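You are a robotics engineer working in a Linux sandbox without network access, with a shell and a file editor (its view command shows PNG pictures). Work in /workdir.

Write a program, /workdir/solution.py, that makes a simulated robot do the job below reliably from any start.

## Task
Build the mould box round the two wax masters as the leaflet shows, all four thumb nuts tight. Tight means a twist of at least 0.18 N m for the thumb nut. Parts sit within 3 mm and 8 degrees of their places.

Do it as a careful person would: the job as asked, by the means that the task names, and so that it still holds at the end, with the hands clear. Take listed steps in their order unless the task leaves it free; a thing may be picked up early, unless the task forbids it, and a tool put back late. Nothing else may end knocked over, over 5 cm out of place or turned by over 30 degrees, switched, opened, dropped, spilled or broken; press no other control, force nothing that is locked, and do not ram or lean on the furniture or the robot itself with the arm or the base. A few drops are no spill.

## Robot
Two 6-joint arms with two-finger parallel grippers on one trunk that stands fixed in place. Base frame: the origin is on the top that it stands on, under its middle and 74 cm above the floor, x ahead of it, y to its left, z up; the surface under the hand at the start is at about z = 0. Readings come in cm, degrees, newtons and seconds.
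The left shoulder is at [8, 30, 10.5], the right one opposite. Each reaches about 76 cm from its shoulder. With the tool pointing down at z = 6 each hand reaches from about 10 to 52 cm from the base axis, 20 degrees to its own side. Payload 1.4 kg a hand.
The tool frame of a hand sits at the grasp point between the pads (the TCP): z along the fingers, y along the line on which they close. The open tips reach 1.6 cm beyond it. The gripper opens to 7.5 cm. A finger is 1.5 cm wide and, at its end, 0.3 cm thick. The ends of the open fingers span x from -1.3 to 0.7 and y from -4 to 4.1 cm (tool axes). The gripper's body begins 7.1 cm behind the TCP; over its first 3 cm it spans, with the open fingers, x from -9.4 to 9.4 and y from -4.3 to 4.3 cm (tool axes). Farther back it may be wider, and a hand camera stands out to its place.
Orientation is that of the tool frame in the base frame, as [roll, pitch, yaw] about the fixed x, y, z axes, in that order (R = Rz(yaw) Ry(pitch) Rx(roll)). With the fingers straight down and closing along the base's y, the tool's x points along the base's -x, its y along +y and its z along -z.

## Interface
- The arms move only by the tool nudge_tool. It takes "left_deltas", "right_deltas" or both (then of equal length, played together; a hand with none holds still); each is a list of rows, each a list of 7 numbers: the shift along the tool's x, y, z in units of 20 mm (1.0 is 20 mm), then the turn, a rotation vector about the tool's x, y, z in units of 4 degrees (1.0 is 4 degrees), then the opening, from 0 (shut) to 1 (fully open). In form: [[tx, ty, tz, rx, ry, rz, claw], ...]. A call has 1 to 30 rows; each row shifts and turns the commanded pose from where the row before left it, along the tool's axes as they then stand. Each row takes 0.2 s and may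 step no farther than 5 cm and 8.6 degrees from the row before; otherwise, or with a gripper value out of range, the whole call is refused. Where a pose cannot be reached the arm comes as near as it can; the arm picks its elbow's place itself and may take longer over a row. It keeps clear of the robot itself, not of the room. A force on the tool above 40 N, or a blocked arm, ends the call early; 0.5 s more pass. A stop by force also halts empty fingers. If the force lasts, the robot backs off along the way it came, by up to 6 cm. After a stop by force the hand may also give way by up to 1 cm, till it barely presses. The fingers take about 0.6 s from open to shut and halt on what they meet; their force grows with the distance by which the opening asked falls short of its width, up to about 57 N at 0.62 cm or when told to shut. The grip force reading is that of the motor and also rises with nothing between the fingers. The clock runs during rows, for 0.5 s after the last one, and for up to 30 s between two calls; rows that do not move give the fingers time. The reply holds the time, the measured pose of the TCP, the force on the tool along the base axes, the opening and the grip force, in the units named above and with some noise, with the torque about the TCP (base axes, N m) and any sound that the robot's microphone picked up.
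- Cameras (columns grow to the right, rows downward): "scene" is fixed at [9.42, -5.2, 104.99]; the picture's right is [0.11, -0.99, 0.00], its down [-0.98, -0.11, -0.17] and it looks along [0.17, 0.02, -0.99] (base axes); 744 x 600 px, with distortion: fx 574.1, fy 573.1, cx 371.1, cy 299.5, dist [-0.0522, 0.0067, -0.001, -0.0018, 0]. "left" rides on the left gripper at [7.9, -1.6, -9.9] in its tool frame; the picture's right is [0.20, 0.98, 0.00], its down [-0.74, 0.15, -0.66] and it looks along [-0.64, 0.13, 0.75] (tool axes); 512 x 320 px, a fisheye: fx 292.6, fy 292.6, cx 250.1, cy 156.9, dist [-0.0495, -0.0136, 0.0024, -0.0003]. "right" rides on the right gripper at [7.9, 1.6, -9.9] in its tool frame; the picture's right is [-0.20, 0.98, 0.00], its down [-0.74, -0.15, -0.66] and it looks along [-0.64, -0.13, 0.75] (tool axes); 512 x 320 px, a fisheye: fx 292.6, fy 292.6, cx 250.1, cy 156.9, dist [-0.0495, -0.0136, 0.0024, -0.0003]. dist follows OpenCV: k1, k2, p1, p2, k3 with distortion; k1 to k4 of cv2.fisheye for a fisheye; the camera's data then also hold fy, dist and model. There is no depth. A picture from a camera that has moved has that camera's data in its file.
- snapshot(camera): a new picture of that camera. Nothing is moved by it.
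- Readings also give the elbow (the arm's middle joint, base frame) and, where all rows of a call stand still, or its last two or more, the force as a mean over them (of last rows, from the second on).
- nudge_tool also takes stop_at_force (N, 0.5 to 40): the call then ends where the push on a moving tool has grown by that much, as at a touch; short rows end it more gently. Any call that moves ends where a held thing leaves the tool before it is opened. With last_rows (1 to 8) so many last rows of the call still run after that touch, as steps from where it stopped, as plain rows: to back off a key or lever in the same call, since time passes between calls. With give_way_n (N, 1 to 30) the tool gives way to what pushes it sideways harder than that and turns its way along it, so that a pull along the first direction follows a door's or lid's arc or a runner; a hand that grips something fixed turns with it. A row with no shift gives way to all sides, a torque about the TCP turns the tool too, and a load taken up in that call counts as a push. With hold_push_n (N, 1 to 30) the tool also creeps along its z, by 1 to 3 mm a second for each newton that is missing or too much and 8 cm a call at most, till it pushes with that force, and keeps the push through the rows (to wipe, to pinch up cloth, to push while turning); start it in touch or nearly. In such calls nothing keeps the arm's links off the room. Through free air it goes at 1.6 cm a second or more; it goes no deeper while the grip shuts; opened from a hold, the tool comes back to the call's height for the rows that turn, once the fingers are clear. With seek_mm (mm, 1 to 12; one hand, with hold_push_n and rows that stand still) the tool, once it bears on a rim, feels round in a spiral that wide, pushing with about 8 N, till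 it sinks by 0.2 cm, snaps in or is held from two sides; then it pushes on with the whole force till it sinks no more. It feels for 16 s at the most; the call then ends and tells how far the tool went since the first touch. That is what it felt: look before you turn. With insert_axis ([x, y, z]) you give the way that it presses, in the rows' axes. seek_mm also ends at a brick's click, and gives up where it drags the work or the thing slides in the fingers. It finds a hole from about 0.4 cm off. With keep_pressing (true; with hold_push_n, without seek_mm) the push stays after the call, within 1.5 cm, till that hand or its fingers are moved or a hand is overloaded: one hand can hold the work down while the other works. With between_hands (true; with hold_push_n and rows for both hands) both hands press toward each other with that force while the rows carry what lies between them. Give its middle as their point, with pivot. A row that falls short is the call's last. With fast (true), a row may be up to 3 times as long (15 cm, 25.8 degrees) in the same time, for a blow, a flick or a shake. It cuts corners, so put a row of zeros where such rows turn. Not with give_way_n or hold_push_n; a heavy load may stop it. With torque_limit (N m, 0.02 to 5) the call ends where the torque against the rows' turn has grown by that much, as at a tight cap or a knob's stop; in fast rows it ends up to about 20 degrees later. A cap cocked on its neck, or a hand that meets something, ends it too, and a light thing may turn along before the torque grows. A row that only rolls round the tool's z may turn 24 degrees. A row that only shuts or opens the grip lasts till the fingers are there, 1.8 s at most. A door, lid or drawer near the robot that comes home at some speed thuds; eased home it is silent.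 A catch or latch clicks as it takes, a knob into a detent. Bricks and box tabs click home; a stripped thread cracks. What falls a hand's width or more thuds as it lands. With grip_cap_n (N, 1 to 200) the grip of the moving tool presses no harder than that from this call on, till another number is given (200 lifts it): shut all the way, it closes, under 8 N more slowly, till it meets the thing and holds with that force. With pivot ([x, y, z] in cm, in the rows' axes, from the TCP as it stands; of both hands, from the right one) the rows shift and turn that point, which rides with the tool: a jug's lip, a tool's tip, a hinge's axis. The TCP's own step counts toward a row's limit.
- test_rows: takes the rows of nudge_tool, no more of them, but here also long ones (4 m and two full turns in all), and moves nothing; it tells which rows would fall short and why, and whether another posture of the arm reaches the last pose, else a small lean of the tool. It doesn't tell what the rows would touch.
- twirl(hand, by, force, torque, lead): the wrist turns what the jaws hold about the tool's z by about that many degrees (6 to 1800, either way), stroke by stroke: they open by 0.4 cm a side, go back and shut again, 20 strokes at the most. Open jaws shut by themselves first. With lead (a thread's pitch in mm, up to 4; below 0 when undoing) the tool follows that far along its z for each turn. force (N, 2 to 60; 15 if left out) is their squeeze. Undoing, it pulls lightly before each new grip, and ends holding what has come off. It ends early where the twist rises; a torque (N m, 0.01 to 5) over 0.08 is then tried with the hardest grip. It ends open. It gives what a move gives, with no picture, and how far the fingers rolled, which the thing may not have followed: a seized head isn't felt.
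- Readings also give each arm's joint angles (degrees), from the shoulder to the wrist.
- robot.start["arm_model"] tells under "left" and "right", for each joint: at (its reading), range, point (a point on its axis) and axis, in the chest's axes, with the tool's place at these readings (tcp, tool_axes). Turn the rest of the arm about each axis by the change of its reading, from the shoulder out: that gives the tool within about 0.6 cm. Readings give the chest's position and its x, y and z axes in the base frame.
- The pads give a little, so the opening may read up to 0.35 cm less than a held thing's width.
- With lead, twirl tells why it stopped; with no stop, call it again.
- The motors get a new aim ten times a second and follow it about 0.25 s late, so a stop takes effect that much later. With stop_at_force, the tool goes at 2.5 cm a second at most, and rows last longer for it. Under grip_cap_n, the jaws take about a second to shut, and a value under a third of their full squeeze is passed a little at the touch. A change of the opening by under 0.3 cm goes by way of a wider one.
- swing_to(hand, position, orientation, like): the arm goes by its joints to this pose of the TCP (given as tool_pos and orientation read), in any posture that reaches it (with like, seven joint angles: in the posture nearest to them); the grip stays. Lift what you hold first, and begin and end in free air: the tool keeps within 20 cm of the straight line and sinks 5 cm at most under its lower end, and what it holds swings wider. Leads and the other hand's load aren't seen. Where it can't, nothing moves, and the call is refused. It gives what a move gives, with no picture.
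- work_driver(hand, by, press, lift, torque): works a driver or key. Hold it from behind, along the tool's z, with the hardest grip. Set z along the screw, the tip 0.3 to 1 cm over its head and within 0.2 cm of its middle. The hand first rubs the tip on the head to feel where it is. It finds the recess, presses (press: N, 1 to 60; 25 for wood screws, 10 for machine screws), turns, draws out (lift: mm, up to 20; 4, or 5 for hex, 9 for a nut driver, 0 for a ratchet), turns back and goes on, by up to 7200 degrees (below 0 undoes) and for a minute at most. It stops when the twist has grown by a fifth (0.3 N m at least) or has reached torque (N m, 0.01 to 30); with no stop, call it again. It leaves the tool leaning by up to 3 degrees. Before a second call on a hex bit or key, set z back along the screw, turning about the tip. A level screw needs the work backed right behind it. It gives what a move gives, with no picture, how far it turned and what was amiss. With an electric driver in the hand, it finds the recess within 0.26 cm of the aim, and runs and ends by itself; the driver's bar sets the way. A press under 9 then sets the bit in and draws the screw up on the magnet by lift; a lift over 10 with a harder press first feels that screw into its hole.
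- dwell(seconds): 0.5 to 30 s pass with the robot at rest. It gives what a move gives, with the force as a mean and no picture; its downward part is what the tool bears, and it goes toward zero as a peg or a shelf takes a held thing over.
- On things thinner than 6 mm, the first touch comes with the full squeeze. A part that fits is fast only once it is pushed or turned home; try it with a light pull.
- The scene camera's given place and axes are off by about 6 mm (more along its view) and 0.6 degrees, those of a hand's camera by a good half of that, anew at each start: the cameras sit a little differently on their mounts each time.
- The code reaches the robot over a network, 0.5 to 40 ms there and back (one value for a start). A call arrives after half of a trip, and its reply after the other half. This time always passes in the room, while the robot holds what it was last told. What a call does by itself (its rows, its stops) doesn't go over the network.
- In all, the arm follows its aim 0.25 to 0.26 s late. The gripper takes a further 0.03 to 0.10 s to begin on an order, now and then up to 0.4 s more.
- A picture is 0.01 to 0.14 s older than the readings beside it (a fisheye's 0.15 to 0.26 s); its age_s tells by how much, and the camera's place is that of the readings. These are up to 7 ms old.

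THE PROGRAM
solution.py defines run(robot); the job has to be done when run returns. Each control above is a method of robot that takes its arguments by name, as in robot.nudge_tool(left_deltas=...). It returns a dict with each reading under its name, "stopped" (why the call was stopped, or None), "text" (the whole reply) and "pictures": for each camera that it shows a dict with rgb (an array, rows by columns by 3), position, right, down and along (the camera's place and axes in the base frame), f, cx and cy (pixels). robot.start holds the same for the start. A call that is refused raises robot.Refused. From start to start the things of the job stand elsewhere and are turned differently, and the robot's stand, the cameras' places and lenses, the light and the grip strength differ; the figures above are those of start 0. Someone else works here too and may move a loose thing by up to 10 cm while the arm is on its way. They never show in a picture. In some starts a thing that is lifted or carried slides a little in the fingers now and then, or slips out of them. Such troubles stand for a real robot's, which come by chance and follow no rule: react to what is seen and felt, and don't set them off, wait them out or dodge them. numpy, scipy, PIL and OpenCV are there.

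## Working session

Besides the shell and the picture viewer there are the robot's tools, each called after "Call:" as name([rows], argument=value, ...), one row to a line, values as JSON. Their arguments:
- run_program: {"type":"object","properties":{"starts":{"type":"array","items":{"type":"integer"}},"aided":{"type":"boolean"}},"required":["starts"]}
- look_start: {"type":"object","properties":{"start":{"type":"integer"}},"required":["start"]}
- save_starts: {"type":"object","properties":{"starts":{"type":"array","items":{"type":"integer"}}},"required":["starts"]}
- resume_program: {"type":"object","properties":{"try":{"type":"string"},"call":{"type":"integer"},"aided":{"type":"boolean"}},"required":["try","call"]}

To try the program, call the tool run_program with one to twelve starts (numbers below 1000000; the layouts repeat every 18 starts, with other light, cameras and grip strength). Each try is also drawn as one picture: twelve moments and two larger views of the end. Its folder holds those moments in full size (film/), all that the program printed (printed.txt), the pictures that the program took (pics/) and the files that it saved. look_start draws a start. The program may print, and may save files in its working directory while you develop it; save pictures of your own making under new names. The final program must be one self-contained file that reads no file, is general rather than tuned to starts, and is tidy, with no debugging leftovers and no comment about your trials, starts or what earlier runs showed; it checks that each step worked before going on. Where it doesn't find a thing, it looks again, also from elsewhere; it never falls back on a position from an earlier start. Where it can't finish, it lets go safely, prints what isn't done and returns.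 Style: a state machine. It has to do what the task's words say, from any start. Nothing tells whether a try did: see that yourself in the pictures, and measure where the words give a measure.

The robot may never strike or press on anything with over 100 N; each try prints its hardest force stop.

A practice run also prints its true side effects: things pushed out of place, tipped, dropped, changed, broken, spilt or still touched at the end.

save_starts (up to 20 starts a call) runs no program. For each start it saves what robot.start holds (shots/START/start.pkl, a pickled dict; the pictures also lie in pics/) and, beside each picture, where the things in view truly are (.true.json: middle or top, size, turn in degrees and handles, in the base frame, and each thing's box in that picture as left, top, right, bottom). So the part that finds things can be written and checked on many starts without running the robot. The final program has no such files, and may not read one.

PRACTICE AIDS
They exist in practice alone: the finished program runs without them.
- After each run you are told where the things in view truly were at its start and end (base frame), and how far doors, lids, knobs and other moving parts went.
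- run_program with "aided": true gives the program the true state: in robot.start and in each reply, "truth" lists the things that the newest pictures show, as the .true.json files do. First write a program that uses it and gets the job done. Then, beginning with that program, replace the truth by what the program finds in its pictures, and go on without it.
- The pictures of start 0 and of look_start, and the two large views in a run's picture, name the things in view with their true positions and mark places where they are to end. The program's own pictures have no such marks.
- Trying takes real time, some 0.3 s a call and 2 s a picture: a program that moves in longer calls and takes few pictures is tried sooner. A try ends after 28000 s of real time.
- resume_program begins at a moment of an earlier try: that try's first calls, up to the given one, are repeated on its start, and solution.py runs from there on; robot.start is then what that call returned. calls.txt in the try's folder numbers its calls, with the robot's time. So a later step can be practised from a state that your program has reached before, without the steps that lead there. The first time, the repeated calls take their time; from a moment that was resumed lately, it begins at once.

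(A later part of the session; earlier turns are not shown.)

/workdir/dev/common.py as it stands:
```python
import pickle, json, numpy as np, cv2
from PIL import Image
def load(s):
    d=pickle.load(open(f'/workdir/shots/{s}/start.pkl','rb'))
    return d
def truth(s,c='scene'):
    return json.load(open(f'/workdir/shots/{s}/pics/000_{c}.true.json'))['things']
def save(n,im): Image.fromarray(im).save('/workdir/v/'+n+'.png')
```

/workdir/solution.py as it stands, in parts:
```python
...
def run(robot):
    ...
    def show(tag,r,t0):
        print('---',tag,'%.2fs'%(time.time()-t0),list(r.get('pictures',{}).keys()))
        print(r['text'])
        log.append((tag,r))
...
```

Call:
run_program(starts=[0], aided=true)

```text
start 0: the program ran to its end; ended at 7 s after 11 calls; force stops 0; side effects: none; picture: runs/003_start0/film.png
truly, at the start (base frame, cm): red master rose middle [17.4, -8.1, 1.3], turned -2.0 degrees; yellow master daisy middle [12.5, -15.7, 1.1], turned 34.0 degrees; grooved post middle [17.3, 9.1, 2.3], turned -145.0 degrees; grooved post middle [45.5, 30.2, 2.3], turned -26.0 degrees; grooved post middle [21.4, 17.2, 2.3], turned 58.0 degrees; grooved post middle [33.0, 22.6, 2.3], turned 36.0 degrees; long amber wall middle [49.4, -28.6, 3.0], turned -95.0 degrees; long amber wall middle [45.2, -28.2, 3.0], turned -95.0 degrees; short amber wall middle [41.0, -27.8, 3.0], turned -95.0 degrees; short amber wall middle [36.8, -27.4, 3.0], turned -95.0 degrees; blue top frame middle [48.6, 5.7, 1.6], turned -89.0 degrees; thumb nut middle [25.0, 30.7, 0.8], turned 26.0 degrees; thumb nut middle [14.0, 21.5, 0.8], turned 131.0 degrees; thumb nut middle [28.6, 7.4, 0.8], turned -34.0 degrees; thumb nut middle [32.4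, 14.2, 0.8], turned -156.0 degrees; wall rest middle [43.1, -28.0, 0.9], turned -95.0 degrees
truly, at the end (base frame, cm): red master rose middle [17.4, -8.1, 1.3], turned -2.0 degrees; yellow master daisy middle [12.5, -15.7, 1.1], turned 34.0 degrees; grooved post middle [17.3, 9.1, 2.3], turned -145.0 degrees; grooved post middle [45.5, 30.2, 2.3], turned -26.0 degrees; grooved post middle [21.4, 17.2, 2.3], turned 58.0 degrees; grooved post middle [33.0, 22.6, 2.3], turned 36.0 degrees; long amber wall middle [49.4, -28.6, 3.0], turned -95.0 degrees; long amber wall middle [45.2, -28.2, 3.0], turned -95.0 degrees; short amber wall middle [41.0, -27.8, 3.0], turned -95.0 degrees; short amber wall middle [36.8, -27.4, 3.0], turned -95.0 degrees; blue top frame middle [48.6, 5.7, 1.6], turned -89.0 degrees; thumb nut middle [25.0, 30.7, 0.8], turned 26.0 degrees; thumb nut middle [14.0, 21.5, 0.8], turned 131.0 degrees; thumb nut middle [28.6, 7.4, 0.8], turned -34.0 degrees; thumb nut middle [32.4, 14.2, 0.8], turned -156.0 degrees; wall rest middle [43.1, -28.0, 0.9], turned -95.0 degrees
ight joints allow a turn about the tool's z of: [120.0, -120.0]
chest position: [0.0, -0.01, 10.49]
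chest axes: [[1.0, 0.0, 0.0], [0.0, 1.0, 0.0], [0.0, 0.0, 1.0]]
--- x 0.52s []
clock: 4.3
left_tool_pos: [39.75, 29.64, 11.28]
left_orientation: [-179.7, -1.1, -180.0]
left_ft_force: [-0.2, 0.6, 0.2]
left_ft_torque: [-0.03, 0.01, -0.01]
left_finger_gap: 7.51
left_grasp_force: 0.1
left_joint angles: [0.4, 25.6, 0.0, 76.1, 79.4, 89.7, 0.4]
left_elbow: [19.4, 29.9, 34.29]
right_tool_pos: [39.84, -29.63, 14.61]
right_orientation: [179.8, -1.1, -179.8]
right_ft_force: [1.4, 0.3, 0.8]
right_ft_torque: [-0.01, 0.0, 0.01]
right_finger_gap: 7.51
right_grasp_force: 0.2
right_joint angles: [0.4, 26.7, 0.0, 66.9, 87.5, 89.7, 0.3]
right_elbow: [19.89, -29.9, 34.09]
right joints allow a turn about the tool's z of: [120.0, -120.0]
chest position: [0.0, -0.01, 10.49]
chest axes: [[1.0, 0.0, 0.0], [0.0, 1.0, 0.0], [0.0, 0.0, 1.0]]
--- x 0.60s []
clock: 5.0
left_tool_pos: [39.75, 29.64, 11.28]
left_orientation: [-179.7, -1.1, -180.0]
left_ft_force: [0.2, -0.2, 0.1]
left_ft_torque: [-0.01, -0.04, -0.03]
left_finger_gap: 7.51
left_grasp_force: 0.1
left_joint angles: [0.4, 25.6, 0.0, 76.1, 79.4, 89.7, 0.4]
left_elbow: [19.4, 29.9, 34.29]
right_tool_pos: [39.62, -29.65, 14.5]
right_orientation: [179.8, -1.4, -179.8]
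right_ft_force: [0.9, -0.4, -1.0]
right_ft_torque: [-0.01, 0.02, -0.01]
right_finger_gap: 7.51
right_grasp_force: 0.1
right_joint angles: [0.4, 26.4, 0.0, 67.6, 87.4, 89.7, 0.3]
right_elbow: [19.7, -29.92, 34.17]
right joints allow a turn about the tool's z of: [120.0, -120.0]
chest position: [0.0, -0.01, 10.49]
chest axes: [[1.0, 0.0, 0.0], [0.0, 1.0, 0.0], [0.0, 0.0, 1.0]]
--- snap 1.64s ['scene']
taken
--- dwell 0.82s []
clock: 6.6
left_tool_pos: [39.75, 29.64, 11.28]
left_orientation: [-179.7, -1.1, -180.0]
left_ft_force: [-0.6, 0.0, 0.1]
left_mean force: [-0.19, -0.1, 0.17]
left_ft_torque: [-0.01, 0.02, -0.02]
left_finger_gap: 7.51
left_grasp_force: 0.1
left_joint angles: [0.4, 25.6, 0.0, 76.1, 79.4, 89.7, 0.4]
left_elbow: [19.4, 29.9, 34.29]
right_tool_pos: [39.6, -29.63, 14.5]
right_orientation: [179.8, -1.4, -179.8]
right_ft_force: [0.8, 0.4, 0.0]
right_mean force: [-0.03, -0.01, -0.26]
right_ft_torque: [-0.01, 0.0, 0.01]
right_finger_gap: 7.51
right_grasp_force: 0.0
right_joint angles: [0.4, 26.4, 0.0, 67.5, 87.5, 89.7, 0.3]
right_elbow: [19.69, -29.91, 34.09]
chest position: [0.0, -0.01, 10.49]
chest axes: [[1.0, 0.0, 0.0], [0.0, 1.0, 0.0], [0.0, 0.0, 1.0]]
```

```bash
cd /workdir; ls -R runs/003_start0 | head -40; cat runs/003_start0/calls.txt; grep -v '^left\|^chest' runs/003_start0/printed.txt | cut -c1-400 | head -90; cd dev; python3 -c "
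from common import *
for s in [4,10,16,11]:
  for t in truth(s):
    if 'plate' in t['name'] or 'frame' in t['name']: print(s,t)
"
```

```text
runs/003_start0:
calls.txt
film
film.png
log.pkl
pics
printed.txt
solution.py

runs/003_start0/film:
00_0s.png
01_0s.png
02_5s.png
03_5s.png
04_5s.png
05_5s.png
06_5s.png
07_5s.png
08_5s.png
09_5s.png
10_7s.png
11_7s.png

runs/003_start0/pics:
000_left.json
000_left.png
000_right.json
000_right.png
000_scene.json
000_scene.png
006_right.json
006_right.png
011_scene.json
011_scene.png
1 1.0 s nudge_tool
2 1.9 s nudge_tool
3 2.8 s nudge_tool
4 2.8 s test_rows
5 2.9 s snapshot
6 3.6 s nudge_tool
7 4.3 s nudge_tool
8 5.0 s nudge_tool
9 5.0 s snapshot
10 6.6 s dwell
/workdir/runs/003_start0 ['.link', 'solution.py', 'printed.txt', 'pics']
['Refused', 'start']
[{'name': 'red master rose', 'centre': [17.4, -8.1, 1.3], 'size': [3.7, 3.6, 2.6], 'yaw': -2.0, 'tilt': 0, 'foot_top_z': [0.0, 2.6]}, {'name': 'yellow master daisy', 'centre': [12.5, -15.7, 1.1], 'size': [3.8, 3.7, 2.2], 'yaw': 34.0, 'tilt': 0, 'foot_top_z': [0.0, 2.2]}, {'name': 'grooved post', 'centre': [17.3, 9.1, 2.3], 'size': [2.2, 2.2, 4.5], 'yaw': -145.0, 'tilt': 0, 'foot_top_z': [0.0, 4.5]
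--- zero 0.76s []
clock: 1.0
right_tool_pos: [39.92, -29.63, 11.92]
right_orientation: [179.8, -1.5, -179.8]
right_ft_force: [0.4, -0.6, -0.4]
right_mean force: [-0.01, 0.1, -0.3]
right_ft_torque: [0.0, 0.0, 0.02]
right_finger_gap: 7.51
right_grasp_force: 0.0
right_joint angles: [0.5, 26.5, 0.0, 73.5, 81.6, 89.7, 0.3]
right_elbow: [19.81, -29.9, 34.09]
right joints allow a turn about the tool's z of: [120.0, -120.0]
--- zero 0.71s []
clock: 1.9
right_tool_pos: [39.92, -29.63, 11.92]
right_orientation: [179.8, -1.5, -179.8]
right_ft_force: [0.3, -0.1, -0.3]
right_mean force: [-0.48, -0.06, 0.09]
right_ft_torque: [0.01, 0.05, 0.0]
right_finger_gap: 7.51
right_grasp_force: 0.1
right_joint angles: [0.5, 26.5, 0.0, 73.5, 81.6, 89.7, 0.3]
right_elbow: [19.81, -29.9, 34.09]
right joints allow a turn about the tool's z of: [120.0, -120.0]
--- up 0.77s []
clock: 2.8
right_tool_pos: [40.03, -29.65, 14.68]
right_orientation: [179.7, -0.7, -179.8]
right_ft_force: [0.4, -0.8, 1.1]
right_ft_torque: [-0.01, 0.01, -0.02]
right_finger_gap: 7.51
right_grasp_force: 0.1
right_joint angles: [0.4, 26.8, 0.0, 66.5, 87.4, 89.7, 0.3]
right_elbow: [19.89, -29.9, 34.09]
right hand out of reach, approached as far as the arm can: row 2 (row 2: joint 4 at its end (1 is at the shoulder); short by 1.2 cm and 0.0 degrees)
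right joints allow a turn about the tool's z of: [120.0, -120.0]
--- test 0.18s []
right hand would fall short: row 1 (row 1: joint 4 at its end (1 is at the shoulder); short by 19.5 cm and 0.0 degrees; no clear posture reaches the last pose from here; it does with the tool turned by [0.0, -30.0, 0.0] degrees about the base axes)
swing REFUSED it found no way there; nothing moved
--- snap 1.28s ['right']
taken
--- x 0.60s []
clock: 3.6
right_tool_pos: [39.95, -29.66, 14.7]
right_orientation: [179.7, -0.8, -179.9]
right_ft_force: [2.9, -0.1, 0.7]
right_ft_torque: [0.01, -0.03, 0.01]
right_finger_gap: 7.51
right_grasp_force: 0.0
right_joint angles: [0.4, 26.8, 0.0, 66.5, 87.5, 89.7, 0.3]
right_elbow: [19.89, -29.9, 34.09]
right joints allow a turn about the tool's z of: [120.0, -120.0]
--- x 0.52s []
clock: 4.3
right_tool_pos: [39.84, -29.63, 14.61]
right_orientation: [179.8, -1.1, -179.8]
right_ft_force: [1.4, 0.3, 0.8]
right_ft_torque: [-0.01, 0.0, 0.01]
right_finger_gap: 7.51
right_grasp_force: 0.2
right_joint angles: [0.4, 26.7, 0.0, 66.9, 87.5, 89.7, 0.3]
right_elbow: [19.89, -29.9, 34.09]
right joints allow a turn about the tool's z of: [120.0, -120.0]
--- x 0.60s []
clock: 5.0
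right_tool_pos: [39.62, -29.65, 14.5]
right_orientation: [179.8, -1.4, -179.8]
right_ft_force: [0.9, -0.4, -1.0]
right_ft_torque: [-0.01, 0.02, -0.01]
right_finger_gap: 7.51
right_grasp_force: 0.1
right_joint angles: [0.4, 26.4, 0.0, 67.6, 87.4, 89.7, 0.3]
right_elbow: [19.7, -29.92, 34.17]
right joints allow a turn about the tool's z of: [120.0, -120.0]
--- snap 1.64s ['scene']
taken
--- dwell 0.82s []
clock: 6.6
right_tool_pos: [39.6, -29.63, 14.5]
right_orientation: [179.8, -1.4, -179.8]
right_ft_force: [0.8, 0.4, 0.0]
right_mean force: [-0.03, -0.01, -0.26]
right_ft_torque: [-0.01, 0.0, 0.01]
right_finger_gap: 7.51
right_grasp_force: 0.0
right_joint angles: [0.4, 26.4, 0.0, 67.5, 87.5, 89.7, 0.3]
right_elbow: [19.69, -29.91, 34.09]
4 {'name': 'blue top frame', 'centre': [47.6, -4.3, 1.6], 'size': [14.4, 10.4, 0.8], 'yaw': -89.0, 'tilt': 0, 'foot_top_z': [1.2, 2.0], 'box': [459, 326, 554, 356]}
4 {'name': 'mould box plate', 'centre': [32.5, -5.5, 4.1], 'size': [18.0, 14.0, 8.1], 'yaw': -90.0, 'tilt': 0, 'foot_top_z': [0.0, 8.1], 'box': [428, 308, 505, 381]}
10 {'name': 'blue top frame', 'centre': [48.4, -5.4, 1.6], 'size': [14.4, 10.4, 0.8], 'yaw': -87.0, 'tilt': 0, 'foot_top_z': [1.2, 2.0], 'box': [239, 187, 323, 274]}
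10 {'name': 'mould box plate', 'centre': [32.5, -5.5, 4.1], 'size': [18.0, 14.0, 8.1], 'yaw': -90.0, 'tilt': 0, 'foot_top_z': [0.0, 8.1], 'box': [296, 214, 408, 330]}
16 {'name': 'blue top frame', 'centre': [47.9, -2.8, 1.6], 'size': [14.4, 10.4, 0.8], 'yaw': -101.0, 'tilt': 0, 'foot_top_z': [1.2, 2.0], 'box': [426, 342, 492, 370]}
16 {'name': 'mould box plate', 'centre': [32.5, 4.5, 4.1], 'size': [18.0, 14.0, 8.1], 'yaw': -90.0, 'tilt': 0, 'foot_top_z': [0.0, 8.1], 'box': [342, 327, 433, 377]}
11 {'name': 'blue top frame', 'centre': [43.0, -12.3, 1.6], 'size': [14.4, 10.4, 0.8], 'yaw': -92.0, 'tilt': 0, 'foot_top_z': [1.2, 2.0], 'box': [423, 329, 497, 365]}
11 {'name': 'frame rest', 'centre': [43.0, -12.3, 0.6], 'size': [8.0, 12.0, 1.2], 'yaw': -92.0, 'tilt': 0, 'foot_top_z': [0.0, 1.2], 'box': [425, 339, 478, 365]}
```

```bash
cd /workdir/dev; cat > k0.py <<'E'
from common import *
from scipy.spatial.transform import Rotation as Rot
np.set_printoptions(precision=3,suppress=True,linewidth=200)
for s in [0,1,5,7]:
  d=load(s)
  for h in ['left','right']:
    m=d['arm_model'][h]
    at=np.array(m['at']);P=np.array(m['point']);A=np.array(m['axis'])
    # bring to reference configuration
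    ref=np.array([0,0,0,90,0,90,0.])
    T=np.eye(4);P2=[];A2=[]
    for i in range(7):
        P2.append(T[:3,:3]@P[i]+T[:3,3]);A2.append(T[:3,:3]@A[i])
        if np.linalg.norm(A[i])<.5: continue
        R=Rot.from_rotvec(A[i]/np.linalg.norm(A[i])*np.radians(ref[i]-at[i])).as_matrix()
        M=np.eye(4);M[:3,:3]=R;M[:3,3]=P[i]-R@P[i]
        T=T@M
    print(s,h,m['range']);print(np.hstack([np.array(P2),np.array(A2)]));print(T[:3,:3]@m['tcp']+T[:3,3], (T[:3,:3]@np.array(m['tool_axes']).T).ravel())
E
python3 k0.py | head -45
cat > p0.py <<'E'
from common import *
np.set_printoptions(precision=1,suppress=True,linewidth=200)
ims=[]
for s in range(18):
    p=load(s)['pictures']['scene']
    R=np.array([p['right'],p['down'],p['along']])
    xs=np.arange(70,-5,-.2);ys=np.arange(55,-55,-.2)
    X,Y=np.meshgrid(xs,ys,indexing='ij')
    P=np.stack([X,Y,X*0+1.3],-1).reshape(-1,3)
    c=(P-p['position'])@R.T
    K=np.array([[p['f'],0,p['cx']],[0,p['fy'],p['cy']],[0,0,1]])
    uv=cv2.projectPoints(c,np.zeros(3),np.zeros(3),K,p['dist'])[0].reshape(X.shape+(2,)).astype(np.float32)
    im=cv2.remap(p['rgb'],uv[...,0],uv[...,1],cv2.INTER_LINEAR)
    for y in range(-50,51,10):
        for x in range(0,70,10): cv2.circle(im,(int((55-y)*5),int((70-x)*5)),1,(255,0,0),-1)
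    for y in (30,-30): cv2.circle(im,(int((55-y)*5),int((70-6)*5)),int(44.5*5),(255,255,0),1)
    cv2.putText(im,str(s),(5,25),0,1,(255,0,0),2)
    ims.append(im)
for k in range(2): save(f'c{k}',np.vstack([np.hstack(ims[k*9+j*3:k*9+j*3+3]) for j in range(3)]))
E
python3 p0.py
```

```text
0 left [[-148.0, 173.0], [-88.0, 118.0], [0.0, 0.0], [2.0, 175.0], [-88.0, 88.0], [2.0, 178.0], [-118.0, 118.0]]
[[ 6.    30.    -4.09   0.     0.    -1.   ]
 [ 8.    29.994 -0.    -0.     1.     0.   ]
 [ 8.    29.994 -0.     0.     0.     0.   ]
 [ 7.998 30.    26.408 -0.     1.     0.   ]
 [32.502 30.002 32.4   -0.     1.     0.   ]
 [39.898 29.998 36.343 -0.    -0.     1.   ]
 [43.424 29.998 32.4   -1.    -0.    -0.   ]]
[56.532 29.999 28.001] [ 0. -0.  1.  0.  1.  0. -1.  0.  0.]
0 right [[-148.0, 173.0], [-88.0, 118.0], [0.0, 0.0], [2.0, 175.0], [-88.0, 88.0], [2.0, 178.0], [-118.0, 118.0]]
[[  6.    -30.     -4.09    0.      0.      1.   ]
 [  8.    -29.995   0.      0.      1.      0.   ]
 [  8.    -29.995   0.      0.      0.      0.   ]
 [  7.995 -29.995  26.404   0.      1.      0.   ]
 [ 32.498 -29.998  32.405   0.      1.      0.   ]
 [ 39.898 -29.997  36.35   -0.     -0.     -1.   ]
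 [ 43.432 -30.002  32.401   1.     -0.      0.   ]]
[ 56.532 -30.006  28.003] [-0.  0.  1.  0.  1. -0. -1.  0.  0.]
1 left [[-148.0, 173.0], [-88.0, 118.0], [0.0, 0.0], [2.0, 175.0], [-88.0, 88.0], [2.0, 178.0], [-118.0, 118.0]]
[[ 6.    30.    -4.09   0.     0.    -1.   ]
 [ 8.    29.994 -0.    -0.     1.     0.   ]
 [ 8.    29.994 -0.     0.     0.     0.   ]
 [ 8.002 30.001 26.407 -0.     1.    -0.   ]
 [32.504 30.003 32.402 -0.     1.    -0.   ]
 [39.901 29.999 36.343  0.    -0.     1.   ]
 [43.435 30.002 32.401 -1.     0.     0.   ]]
[56.537 30.001 27.989] [-0.  0.  1.  0.  1. -0. -1.  0. -0.]
1 right [[-148.0, 173.0], [-88.0, 118.0], [0.0, 0.0], [2.0, 175.0], [-88.0, 88.0], [2.0, 178.0], [-118.0, 118.0]]
[[  6.    -30.     -4.09    0.      0.      1.   ]
 [  7.999 -30.001   0.      0.      1.      0.   ]
 [  7.999 -30.001   0.      0.      0.      0.   ]
 [  7.998 -29.996  26.409   0.      1.     -0.   ]
 [ 32.496 -29.998  32.405   0.      1.      0.   ]
 [ 39.9   -30.003  36.352   0.     -0.     -1.   ]
 [ 43.427 -29.999  32.403   1.     -0.      0.   ]]
[ 56.525 -30.004  28.001] [ 0.  0.  1. -0.  1. -0. -1. -0.  0.]
5 left [[-148.0, 173.0], [-88.0, 118.0], [0.0, 0.0], [2.0, 175.0], [-88.0, 88.0], [2.0, 178.0], [-118.0, 118.0]]
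[[ 6.    30.    -4.09   0.     0.    -1.   ]
 [ 8.    29.995  0.     0.     1.     0.   ]
 [ 8.    29.995  0.     0.     0.     0.   ]
 [ 7.999 29.999 26.399  0.     1.     0.   ]
 [32.496 29.994 32.407  0.     1.     0.   ]
 [39.901 30.002 36.363 -0.    -0.     1.   ]
 [43.427 30.001 32.413 -1.     0.    -0.   ]]
[56.529 30.    28.014] [ 0.  0.  1.  0.  1. -0. -1. -0.  0.]
```

View /workdir/v/c0.png

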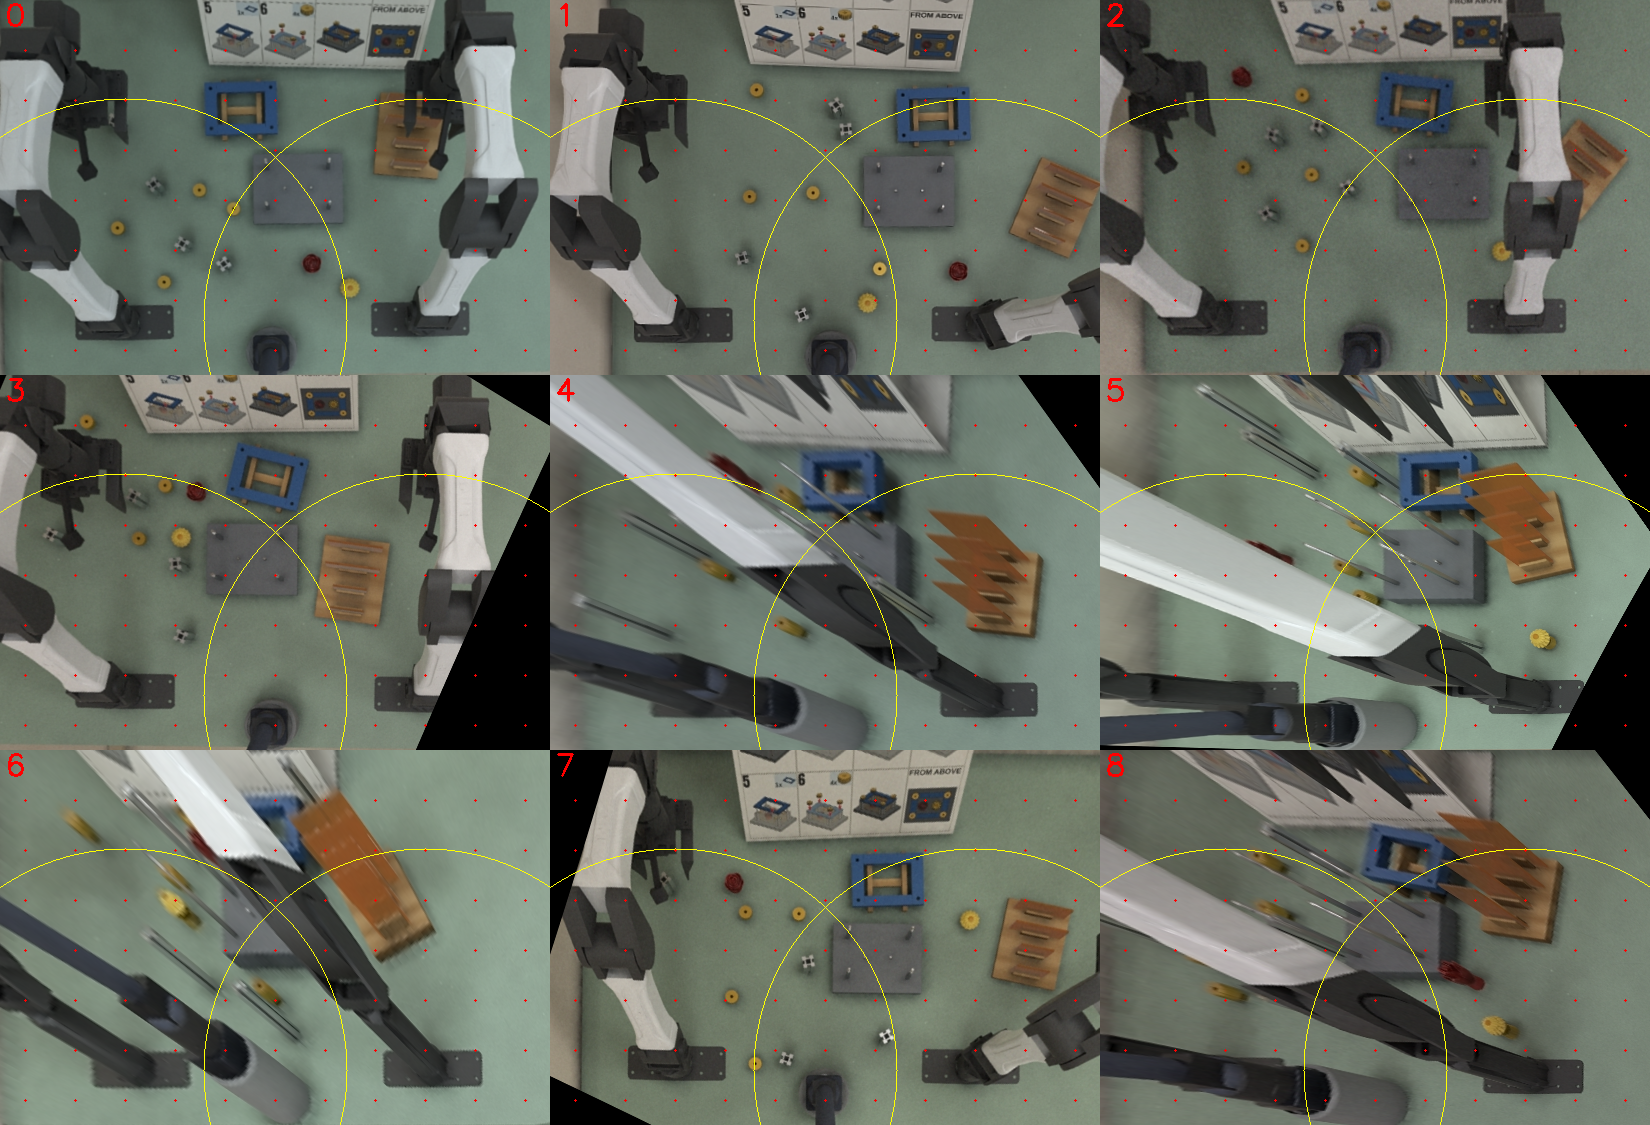

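View /workdir/v/c1.png

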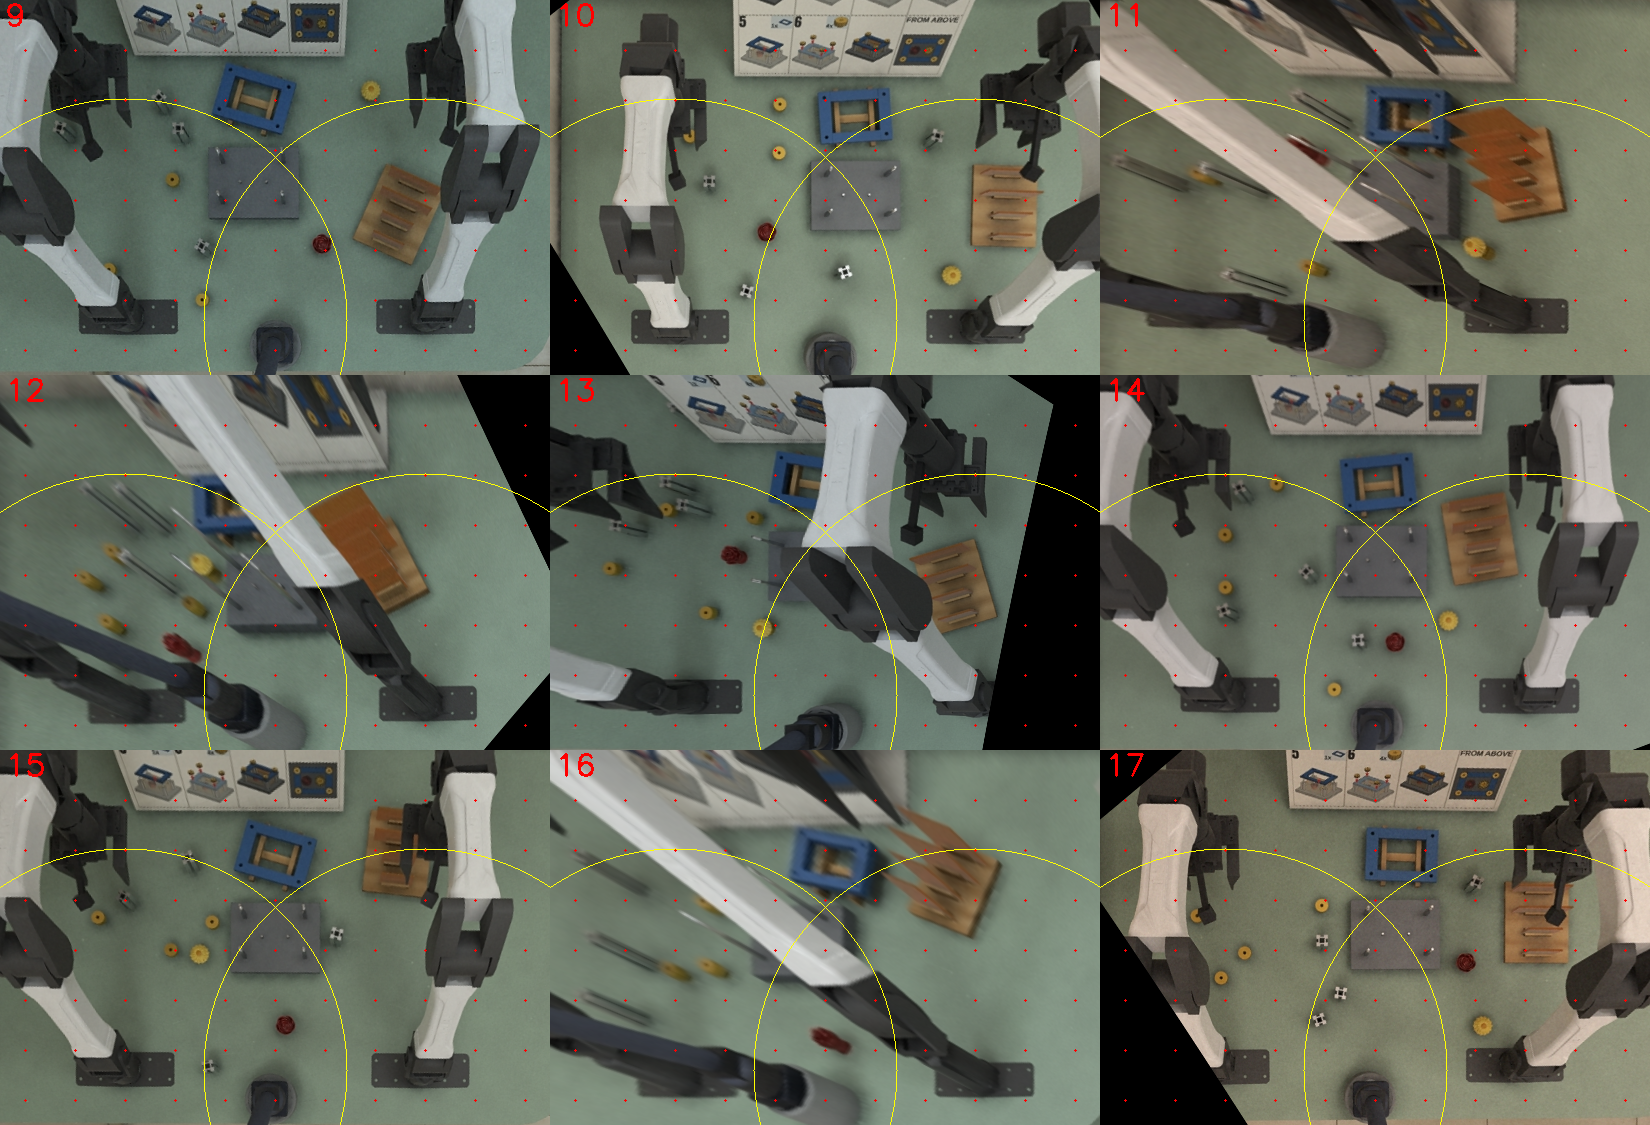

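```bash
cd /workdir/dev; cat > kin.py <<'E'
import numpy as np
from scipy.spatial.transform import Rotation as Rot
def rx(a): c,s=np.cos(a),np.sin(a); return np.array([[1,0,0],[0,c,-s],[0,s,c]])
def ry(a): c,s=np.cos(a),np.sin(a); return np.array([[c,0,s],[0,1,0],[-s,0,c]])
def rz(a): c,s=np.cos(a),np.sin(a); return np.array([[c,-s,0],[s,c,0],[0,0,1]])
def pose(R=None,p=(0,0,0)):
    T=np.eye(4)
    if R is not None: T[:3,:3]=R
    T[:3,3]=p; return T
def inv(T): return pose(T[:3,:3].T,-T[:3,:3].T@T[:3,3])
def rotvec(R): return Rot.from_matrix(R).as_rotvec()
def expr(v): return Rot.from_rotvec(v).as_matrix()
rad=np.radians; deg=np.degrees
SIDE={'left':1,'right':-1}
R0=np.array([[0,0,1],[0,1,0],[-1,0,0.]])
L1=26.4; L2=np.hypot(24.5,6); A2=np.arctan2(6,24.5)
# q: azimuth, shoulder, elbow, wrist pitch, wrist side, roll (same sense for both arms)
def q_from(h,j):
    s=SIDE[h]; j=rad(np.array(j,float))
    return np.array([-s*j[0],j[1],j[3]-np.pi/2,j[4],s*(j[5]-np.pi/2),-s*j[6]])
def fk(h,q,all=False):
    T=pose(rz(q[0]),(6,30*SIDE[h],10.5)); o=[T]
    for M in [pose(ry(q[1]),(2,0,0)),pose(ry(q[2]),(0,0,L1)),pose(ry(q[3]),(24.5,0,6)),pose(rz(q[4]),(7.4,0,0)),pose(rx(q[5])),pose(R0,(16.63,0,-4.4))]:
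        T=T@M; o.append(T)
    return o if all else T
def lims(h):
    lo=rad([-148,-88,-88,-88,-88,-118.]);hi=rad([148,118,85,88,88,118.]); return lo,hi
def ik(h,T):
    W=T[:3,3]-4.4*T[:3,0]-16.63*T[:3,2]-np.array([6,30*SIDE[h],10.5])
    q0=np.arctan2(W[1],W[0]); Ra=rz(-q0)@T[:3,:3]@R0.T; a=Ra[:,0]
    q4=np.arcsin(np.clip(a[1],-1,1)); ph=np.arctan2(-a[2],a[0])
    M=(ry(ph)@rz(q4)).T@Ra; q5=np.arctan2(M[2,1],M[1,1])
    r=np.hypot(W[0],W[1])-2-7.4*np.cos(ph); z=W[2]+7.4*np.sin(ph)
    d=np.hypot(r,z)
    if d>L1+L2-.05: return None,-(d-L1-L2+.05)*5
    b=np.arccos((L1*L1+d*d-L2*L2)/(2*L1*d)); q1=np.arctan2(r,z)-b
    e=np.array([r-L1*np.sin(q1),z-L1*np.cos(q1)]); p2=A2-np.arctan2(e[1],e[0])
    q=np.array([q0,q1,p2-q1,ph-p2,q4,q5]); lo,hi=lims(h)
    return q,min(deg(np.minimum(q-lo,hi-q).min()),(L1+L2-d)*5)
def tool(p,yaw=0,tilt=0):
    "yaw: heading of the tool's -x; tilt: fingers lean ahead"
    return pose(rz(rad(yaw))@ry(rad(-tilt))@np.diag([-1,1,-1.]),p)
def read(r,h):
    return pose(Rot.from_euler('xyz',r[h+'_orientation'],degrees=True).as_matrix(),r[h+'_tool_pos'])
def campose(p):
    R=np.array([p['right'],p['down'],p['along']]).T
    u,_,vt=np.linalg.svd(R)
    return pose(u@vt,p['position'])
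if __name__=='__main__':
    from common import *
    np.set_printoptions(precision=3,suppress=True,linewidth=200)
    for s in [0,1]:
        d=load(s)
        for h in SIDE:
            T=read(d,h); q=q_from(h,d['arm_model'][h]['at']); print(deg(q),deg(ik(h,T)[0]),fk(h,q)[:3,3]-T[:3,3]); print(inv(T)@campose(d['pictures'][h]))
    for tilt,yaw in [(0,0),(0,45),(0,90),(10,0),(15,0),(20,0),(30,0),(45,0)]:
        o=[]
        for r in range(10,66,3):
            zs=[z for z in range(0,45) if ik('right',tool((6+r,-30,z),yaw,tilt))[1]>2]
            o.append('%d:%s'%(r,'%d-%d'%(zs[0],zs[-1]) if zs else '-'))
        print(tilt,yaw,' '.join(o))
E
python3 kin.py
```

```text
[ -0.39  25.58 -13.86  79.38  -0.27  -0.38] [ -0.377  25.591 -13.9    79.407  -0.307  -0.377] [-0.005  0.003 -0.01 ]
[[ 0.204 -0.738 -0.643  7.819]
 [ 0.979  0.153  0.135 -1.591]
 [-0.001 -0.657  0.754 -9.763]
 [ 0.     0.     0.     1.   ]]
[  0.44  26.46 -16.54  81.58   0.25   0.28] [  0.457  26.481 -16.577  81.595   0.207   0.257] [-0.009  0.004 -0.002]
[[ -0.202  -0.738  -0.644   7.959]
 [  0.979  -0.153  -0.132   1.732]
 [ -0.001  -0.657   0.754 -10.019]
 [  0.      0.      0.      1.   ]]
[ -0.39  25.62 -13.78  78.94  -0.33  -0.45] [ -0.394  25.621 -13.796  78.972  -0.307  -0.494] [ 0.007 -0.001 -0.008]
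[[ 0.203 -0.738 -0.643  7.91 ]
 [ 0.979  0.152  0.134 -1.558]
 [-0.    -0.657  0.754 -9.782]
 [ 0.     0.     0.     1.   ]]
[-62.24  21.39  -9.25  76.94  -0.57 -61.97] [-62.23   21.388  -9.255  76.943  -0.606 -61.936] [ 0.003  0.001 -0.006]
[[ -0.202  -0.738  -0.644   8.017]
 [  0.979  -0.153  -0.132   1.606]
 [ -0.002  -0.657   0.754 -10.039]
 [  0.      0.      0.      1.   ]]
0 0 10:0-14 13:0-15 16:0-16 19:0-16 22:0-17 25:0-17 28:0-16 31:0-15 34:0-14 37:0-12 40:0-10 43:0-7 46:0-2 49:- 52:- 55:- 58:- 61:- 64:-
0 45 10:0-13 13:0-14 16:0-16 19:0-16 22:0-17 25:0-17 28:0-16 31:0-16 34:0-15 37:0-13 40:0-11 43:0-8 46:0-4 49:- 52:- 55:- 58:- 61:- 64:-
0 90 10:0-11 13:0-13 16:0-15 19:0-16 22:0-16 25:0-17 28:0-17 31:0-16 34:0-16 37:0-15 40:0-13 43:0-11 46:0-8 49:0-4 52:- 55:- 58:- 61:- 64:-
10 0 10:0-15 13:0-17 16:0-19 19:0-20 22:0-20 25:0-20 28:0-20 31:0-20 34:0-19 37:0-18 40:0-16 43:0-14 46:0-11 49:0-6 52:- 55:- 58:- 61:- 64:-
15 0 10:0-17 13:0-19 16:0-20 19:0-21 22:0-22 25:0-23 28:0-23 31:0-22 34:0-22 37:0-21 40:0-19 43:0-17 46:0-14 49:0-10 52:0-3 55:- 58:- 61:- 64:-
20 0 10:0-18 13:0-20 16:0-22 19:0-23 22:0-24 25:0-25 28:0-25 31:0-25 34:0-24 37:0-23 40:0-22 43:0-20 46:0-18 49:0-14 52:0-9 55:0-1 58:- 61:- 64:-
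30 0 10:0-21 13:0-24 16:0-26 19:0-27 22:0-28 25:0-29 28:0-29 31:0-29 34:0-29 37:0-28 40:0-27 43:0-26 46:0-24 49:0-20 52:0-17 55:0-12 58:0-5 61:- 64:-
45 0 10:7-27 13:2-30 16:0-33 19:0-34 22:0-36 25:0-36 28:0-37 31:0-37 34:0-37 37:0-36 40:0-35 43:0-33 46:0-31 49:0-29 52:0-26 55:0-23 58:0-19 61:0-14 64:0-7
```

```bash
cd /workdir/dev; cat > xlib.py <<'E'
import pickle, time, numpy as np
from kin import *
np.set_printoptions(precision=2,suppress=True,linewidth=200)
class X:
    def __init__(s,robot):
        s.robot=robot; s.r=robot.start; s.cmd={h:read(s.r,h) for h in SIDE}; s.claw={h:1. for h in SIDE}; s.log=[]
    def rows(s,h,Ts,claw=None):
        out=[]; C=s.cmd[h]
        if claw is not None: s.claw[h]=claw
        for T in Ts:
            D=inv(C)@T; out.append([float(v) for v in (*(D[:3,3]/2),*(deg(rotvec(D[:3,:3]))/4),s.claw[h])]); C=T
        s.cmd[h]=C; return out
    def play(s,h,Ts,claw=None,tag='',**k):
        for i in range(0,len(Ts),30):
            s.r=s.robot.nudge_tool(**{h+'_deltas':s.rows(h,Ts[i:i+30],claw)},**k)
            s.log.append(dict(tag=tag,h=h,cmd=s.cmd[h],r=s.r))
            extra=[l for l in s.r['text'].split('\n') if not any(l.startswith(p) for p in ('clock','left_','right_','chest','left joints','right joints'))]
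            if s.r['stopped'] or extra: print('  >>',s.r['stopped'],extra)
            if s.r['stopped']: s.cmd[h]=read(s.r,h); break
        return s.r
    def line(s,h,T,step=3,ang=7):
        C=s.cmd[h]; v=rotvec(C[:3,:3].T@T[:3,:3]); d=T[:3,3]-C[:3,3]
        n=max(1,int(np.ceil(max(np.linalg.norm(d)/step,deg(np.linalg.norm(v))/ang))))
        return [pose(C[:3,:3]@expr(v*k/n),C[:3,3]+d*k/n) for k in range(1,n+1)]
    def go(s,h,T,claw=None,step=3,hold=1,tag='',**k):
        Ts=s.line(h,T,step)
        bad=[i for i,t in enumerate(Ts) if ik(h,t)[1]<0]
        if bad: print('  infeasible',bad,len(Ts),T[:3,3])
        return s.play(h,Ts+[T]*hold,claw,tag,**k)
    def err(s,h,T=None):
        T=s.cmd[h] if T is None else T; M=read(s.r,h)
        return np.r_[M[:3,3]-T[:3,3],deg(rotvec(M[:3,:3]@T[:3,:3].T))]
    def snap(s,h,tag=''):
        p=s.robot.snapshot(camera=h)
        s.log.append(dict(tag=tag,h=h,cmd=s.cmd.get(h),r=s.r,pic=p['pictures'][h],truth=p.get('truth')))
        return p['pictures'][h]
    def dump(s): pickle.dump(s.log,open('log.pkl','wb'))
E
cd ..; cat > solution.py <<'E'
import sys; sys.path.insert(0,'/workdir/dev')
from xlib import *
def run(robot):
    x=X(robot)
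    try:
        h='right'
        for c in (1,.75,.5,.3,.1,0):
            x.play(h,[x.cmd[h]]*4,claw=c); x.snap(h,'claw'); print(c,x.r['right_finger_gap'],x.r['right_grasp_force'])
        x.go(h,tool((36,-28,20),0,25),claw=1)
        views=[((32,-8,20),35,25),((30,-6,16),35,15),((28,-6,13),0,10),((28,-6,13),60,10),((28,-6,13),90,10),((28,-10,12),45,0),((26.5,-12,11),0,0),((26.5,-12,11),90,0),((27,-3,12),45,10),((34,-10,12),45,10),((34,-3,12),45,20),((30,-8,14),45,30),((30,-8,16),0,30),((30,-8,16),90,30),((32,-6,24),45,30)]
        for p,yaw,tilt in views:
            x.go(h,tool(p,yaw,tilt)); print(p,yaw,tilt,x.err(h),x.r[h+'_ft_force']); x.snap(h,'plate')
        x.go(h,tool((28,-8,13),45,10)); 
        for ax in range(3):
            for sg in (1,-1,-1,1):
                for i in range(4):
                    T=x.cmd[h].copy(); T[ax,3]+=sg*.15
                    x.play(h,[T],tag='step'); print(ax,sg,T[:3,3],x.err(h),x.r[h+'_ft_force'],x.r[h+'_joint angles'])
                    if i%2: x.snap(h,'step')
        x.go(h,tool((32,-8,20),35,25)); x.go(h,tool((30,-30,20),0,25))
        h='left'
        for c in (1,.5,.3,0):
            x.play(h,[x.cmd[h]]*4,claw=c); x.snap(h,'claw')
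        x.go(h,tool((33,22.6,12),36,0),claw=1)
        for p,yaw,tilt in [((33,22.6,8),36,0),((33,22.6,5),36,0),((33,22.6,3.5),36,0),((33,22.6,8),36,0),((32.4,14.2,8),-30,0),((32.4,14.2,4),-30,0),((32.4,14.2,12),-30,0),((30,0,16),-50,20),((28,0,12),-50,10),((28,0,12),-90,10),((30,0,16),-50,20),((46,7,12),-30,30)]:
            x.go(h,tool(p,yaw,tilt)); print(p,yaw,tilt,x.err(h),x.r[h+'_ft_force']); x.snap(h,'left')
    finally: x.dump()
E
```

```text
(no output)
```

Call:
run_program(starts=[0], aided=true)

```text
start 0: the program ran to its end; ended at 109 s after 151 calls; force stops 0; side effects: none; picture: runs/004_start0/film.png
truly, at the start (base frame, cm): red master rose middle [17.4, -8.1, 1.3], turned -2.0 degrees; yellow master daisy middle [12.5, -15.7, 1.1], turned 34.0 degrees; grooved post middle [17.3, 9.1, 2.3], turned -145.0 degrees; grooved post middle [45.5, 30.2, 2.3], turned -26.0 degrees; grooved post middle [21.4, 17.2, 2.3], turned 58.0 degrees; grooved post middle [33.0, 22.6, 2.3], turned 36.0 degrees; long amber wall middle [49.4, -28.6, 3.0], turned -95.0 degrees; long amber wall middle [45.2, -28.2, 3.0], turned -95.0 degrees; short amber wall middle [41.0, -27.8, 3.0], turned -95.0 degrees; short amber wall middle [36.8, -27.4, 3.0], turned -95.0 degrees; blue top frame middle [48.6, 5.7, 1.6], turned -89.0 degrees; thumb nut middle [25.0, 30.7, 0.8], turned 26.0 degrees; thumb nut middle [14.0, 21.5, 0.8], turned 131.0 degrees; thumb nut middle [28.6, 7.4, 0.8], turned -34.0 degrees; thumb nut middle [32.4, 14.2, 0.8], turned -156.0 degrees; wall rest middle [43.1, -28.0, 0.9], turned -95.0 degrees
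truly, at the end (base frame, cm): red master rose middle [17.4, -8.1, 1.3], turned -2.0 degrees; yellow master daisy middle [12.5, -15.7, 1.1], turned 34.0 degrees; grooved post middle [17.3, 9.1, 2.3], turned -145.0 degrees; grooved post middle [45.5, 30.2, 2.3], turned -26.0 degrees; grooved post middle [21.4, 17.2, 2.3], turned 58.0 degrees; grooved post middle [33.0, 22.6, 2.3], turned 36.0 degrees; long amber wall middle [49.4, -28.6, 3.0], turned -95.0 degrees; long amber wall middle [45.2, -28.2, 3.0], turned -95.0 degrees; short amber wall middle [41.0, -27.8, 3.0], turned -95.0 degrees; short amber wall middle [36.8, -27.4, 3.0], turned -95.0 degrees; blue top frame middle [48.6, 5.7, 1.6], turned -89.0 degrees; thumb nut middle [25.0, 30.7, 0.8], turned 26.0 degrees; thumb nut middle [14.0, 21.5, 0.8], turned 131.0 degrees; thumb nut middle [28.6, 7.4, 0.8], turned -34.0 degrees; thumb nut middle [32.4, 14.2, 0.8], turned -156.0 degrees; frame rest middle [48.6, 5.7, 0.6], turned -89.0 degrees
1, 0.0] [44.8, 8.8, 0.0, 92.0, 69.0, 89.7, -0.3]
2 1 [28.  -8.  13.6] [ 0.05 -0.03  0.01  0.28 -0.    0.04] [-0.9, -0.4, -0.6] [44.8, 8.8, 0.0, 91.6, 69.4, 89.7, -0.3]
2 -1 [28.   -8.   13.45] [ 0.13 -0.11  0.12  0.28  0.14 -0.15] [0.5, 0.3, 1.1] [44.5, 8.8, 0.0, 91.7, 69.3, 89.6, -0.3]
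2 -1 [28.  -8.  13.3] [ 0.06 -0.09  0.21  0.21  0.07  0.03] [-0.2, 0.0, 0.3] [44.7, 8.8, 0.0, 91.9, 69.3, 89.7, -0.2]
2 -1 [28.   -8.   13.15] [-0.02 -0.03  0.2   0.14  0.14  0.03] [0.0, 0.5, 1.0] [44.9, 8.8, 0.0, 92.3, 68.9, 89.7, -0.1]
2 -1 [28. -8. 13.] [-0.04 -0.09  0.22  0.07  0.35  0.05] [-0.5, 0.1, -0.6] [44.8, 8.8, 0.0, 92.6, 68.8, 89.7, -0.2]
2 -1 [28.   -8.   12.85] [-0.03 -0.05  0.2   0.14  0.28  0.05] [0.3, 1.2, 0.6] [44.8, 8.8, 0.0, 92.9, 68.4, 89.7, -0.1]
2 -1 [28.  -8.  12.7] [ 0.   -0.1   0.19  0.14  0.28 -0.05] [-0.7, 0.0, -0.1] [44.7, 8.8, 0.0, 93.3, 68.0, 89.7, -0.2]
2 -1 [28.   -8.   12.55] [-0.02 -0.11  0.18  0.14  0.28 -0.05] [1.9, 0.7, 0.2] [44.8, 8.7, 0.0, 93.7, 67.7, 89.7, -0.1]
2 -1 [28.  -8.  12.4] [-0.02 -0.02  0.28  0.21  0.21  0.05] [-0.4, 0.2, 0.4] [44.9, 8.8, 0.0, 93.8, 67.4, 89.7, -0.1]
2 1 [28.   -8.   12.55] [ 0.01 -0.04  0.13  0.21  0.21 -0.05] [0.3, -0.4, -0.6] [44.8, 8.8, 0.0, 93.8, 67.4, 89.7, -0.1]
2 1 [28.  -8.  12.7] [-0.01 -0.02  0.03  0.14  0.14  0.03] [-0.6, -0.9, -1.1] [44.9, 8.8, 0.0, 93.7, 67.5, 89.7, -0.1]
2 1 [28.   -8.   12.85] [-0.01  0.   -0.04  0.21  0.21  0.05] [-0.5, -0.4, -0.8] [44.8, 8.8, 0.0, 93.5, 67.7, 89.7, -0.1]
2 1 [28. -8. 13.] [ 0.1  -0.07 -0.02  0.28  0.14 -0.05] [-1.1, -0.8, -0.5] [44.7, 8.8, 0.0, 93.1, 68.0, 89.7, -0.2]
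(33, 22.6, 8) 36 0 [-0.05  0.01  0.14 -0.08 -0.06  0.1 ] [1.7, 0.0, 0.4]
(33, 22.6, 5) 36 0 [-0.04  0.    0.15 -0.08 -0.06  0.1 ] [0.0, 0.1, -0.2]
(33, 22.6, 3.5) 36 0 [ 0.11 -0.03  0.18 -0.1  -0.2   0.1 ] [0.0, -0.6, -0.1]
(33, 22.6, 8) 36 0 [ 0.13 -0.01 -0.23 -0.06  0.08  0.1 ] [-0.5, 0.2, -0.4]
(32.4, 14.2, 8) -30 0 [ 0.07 -0.01  0.08 -0.15 -0.26  0.3 ] [0.1, 0.0, -0.8]
(32.4, 14.2, 4) -30 0 [ 0.11  0.06  0.22 -0.09  0.05  0.2 ] [0.2, -0.1, 0.6]
(32.4, 14.2, 12) -30 0 [ 0.19 -0.02 -0.27  0.01  0.22  0.1 ] [1.4, 0.3, -0.4]
(30, 0, 16) -50 20 [-0.1   0.13  0.13 -0.18  0.22  0.1 ] [-0.6, 1.4, 0.5]
(28, 0, 12) -50 10 [ 0.08  0.05  0.13 -0.37 -0.18 -0.12] [-1.2, 0.8, 0.3]
(28, 0, 12) -90 10 [ 0.15 -0.   -0.07  0.   -0.3   0.35] [-0.6, 0.3, 0.2]
(30, 0, 16) -50 20 [-0.19 -0.11 -0.29  0.13  0.47 -0.3 ] [1.9, -0.2, -0.2]
(46, 7, 12) -30 30 [-0.31  0.2   0.07  0.15  0.26 -0.1 ] [-2.6, 1.2, -0.7]
```

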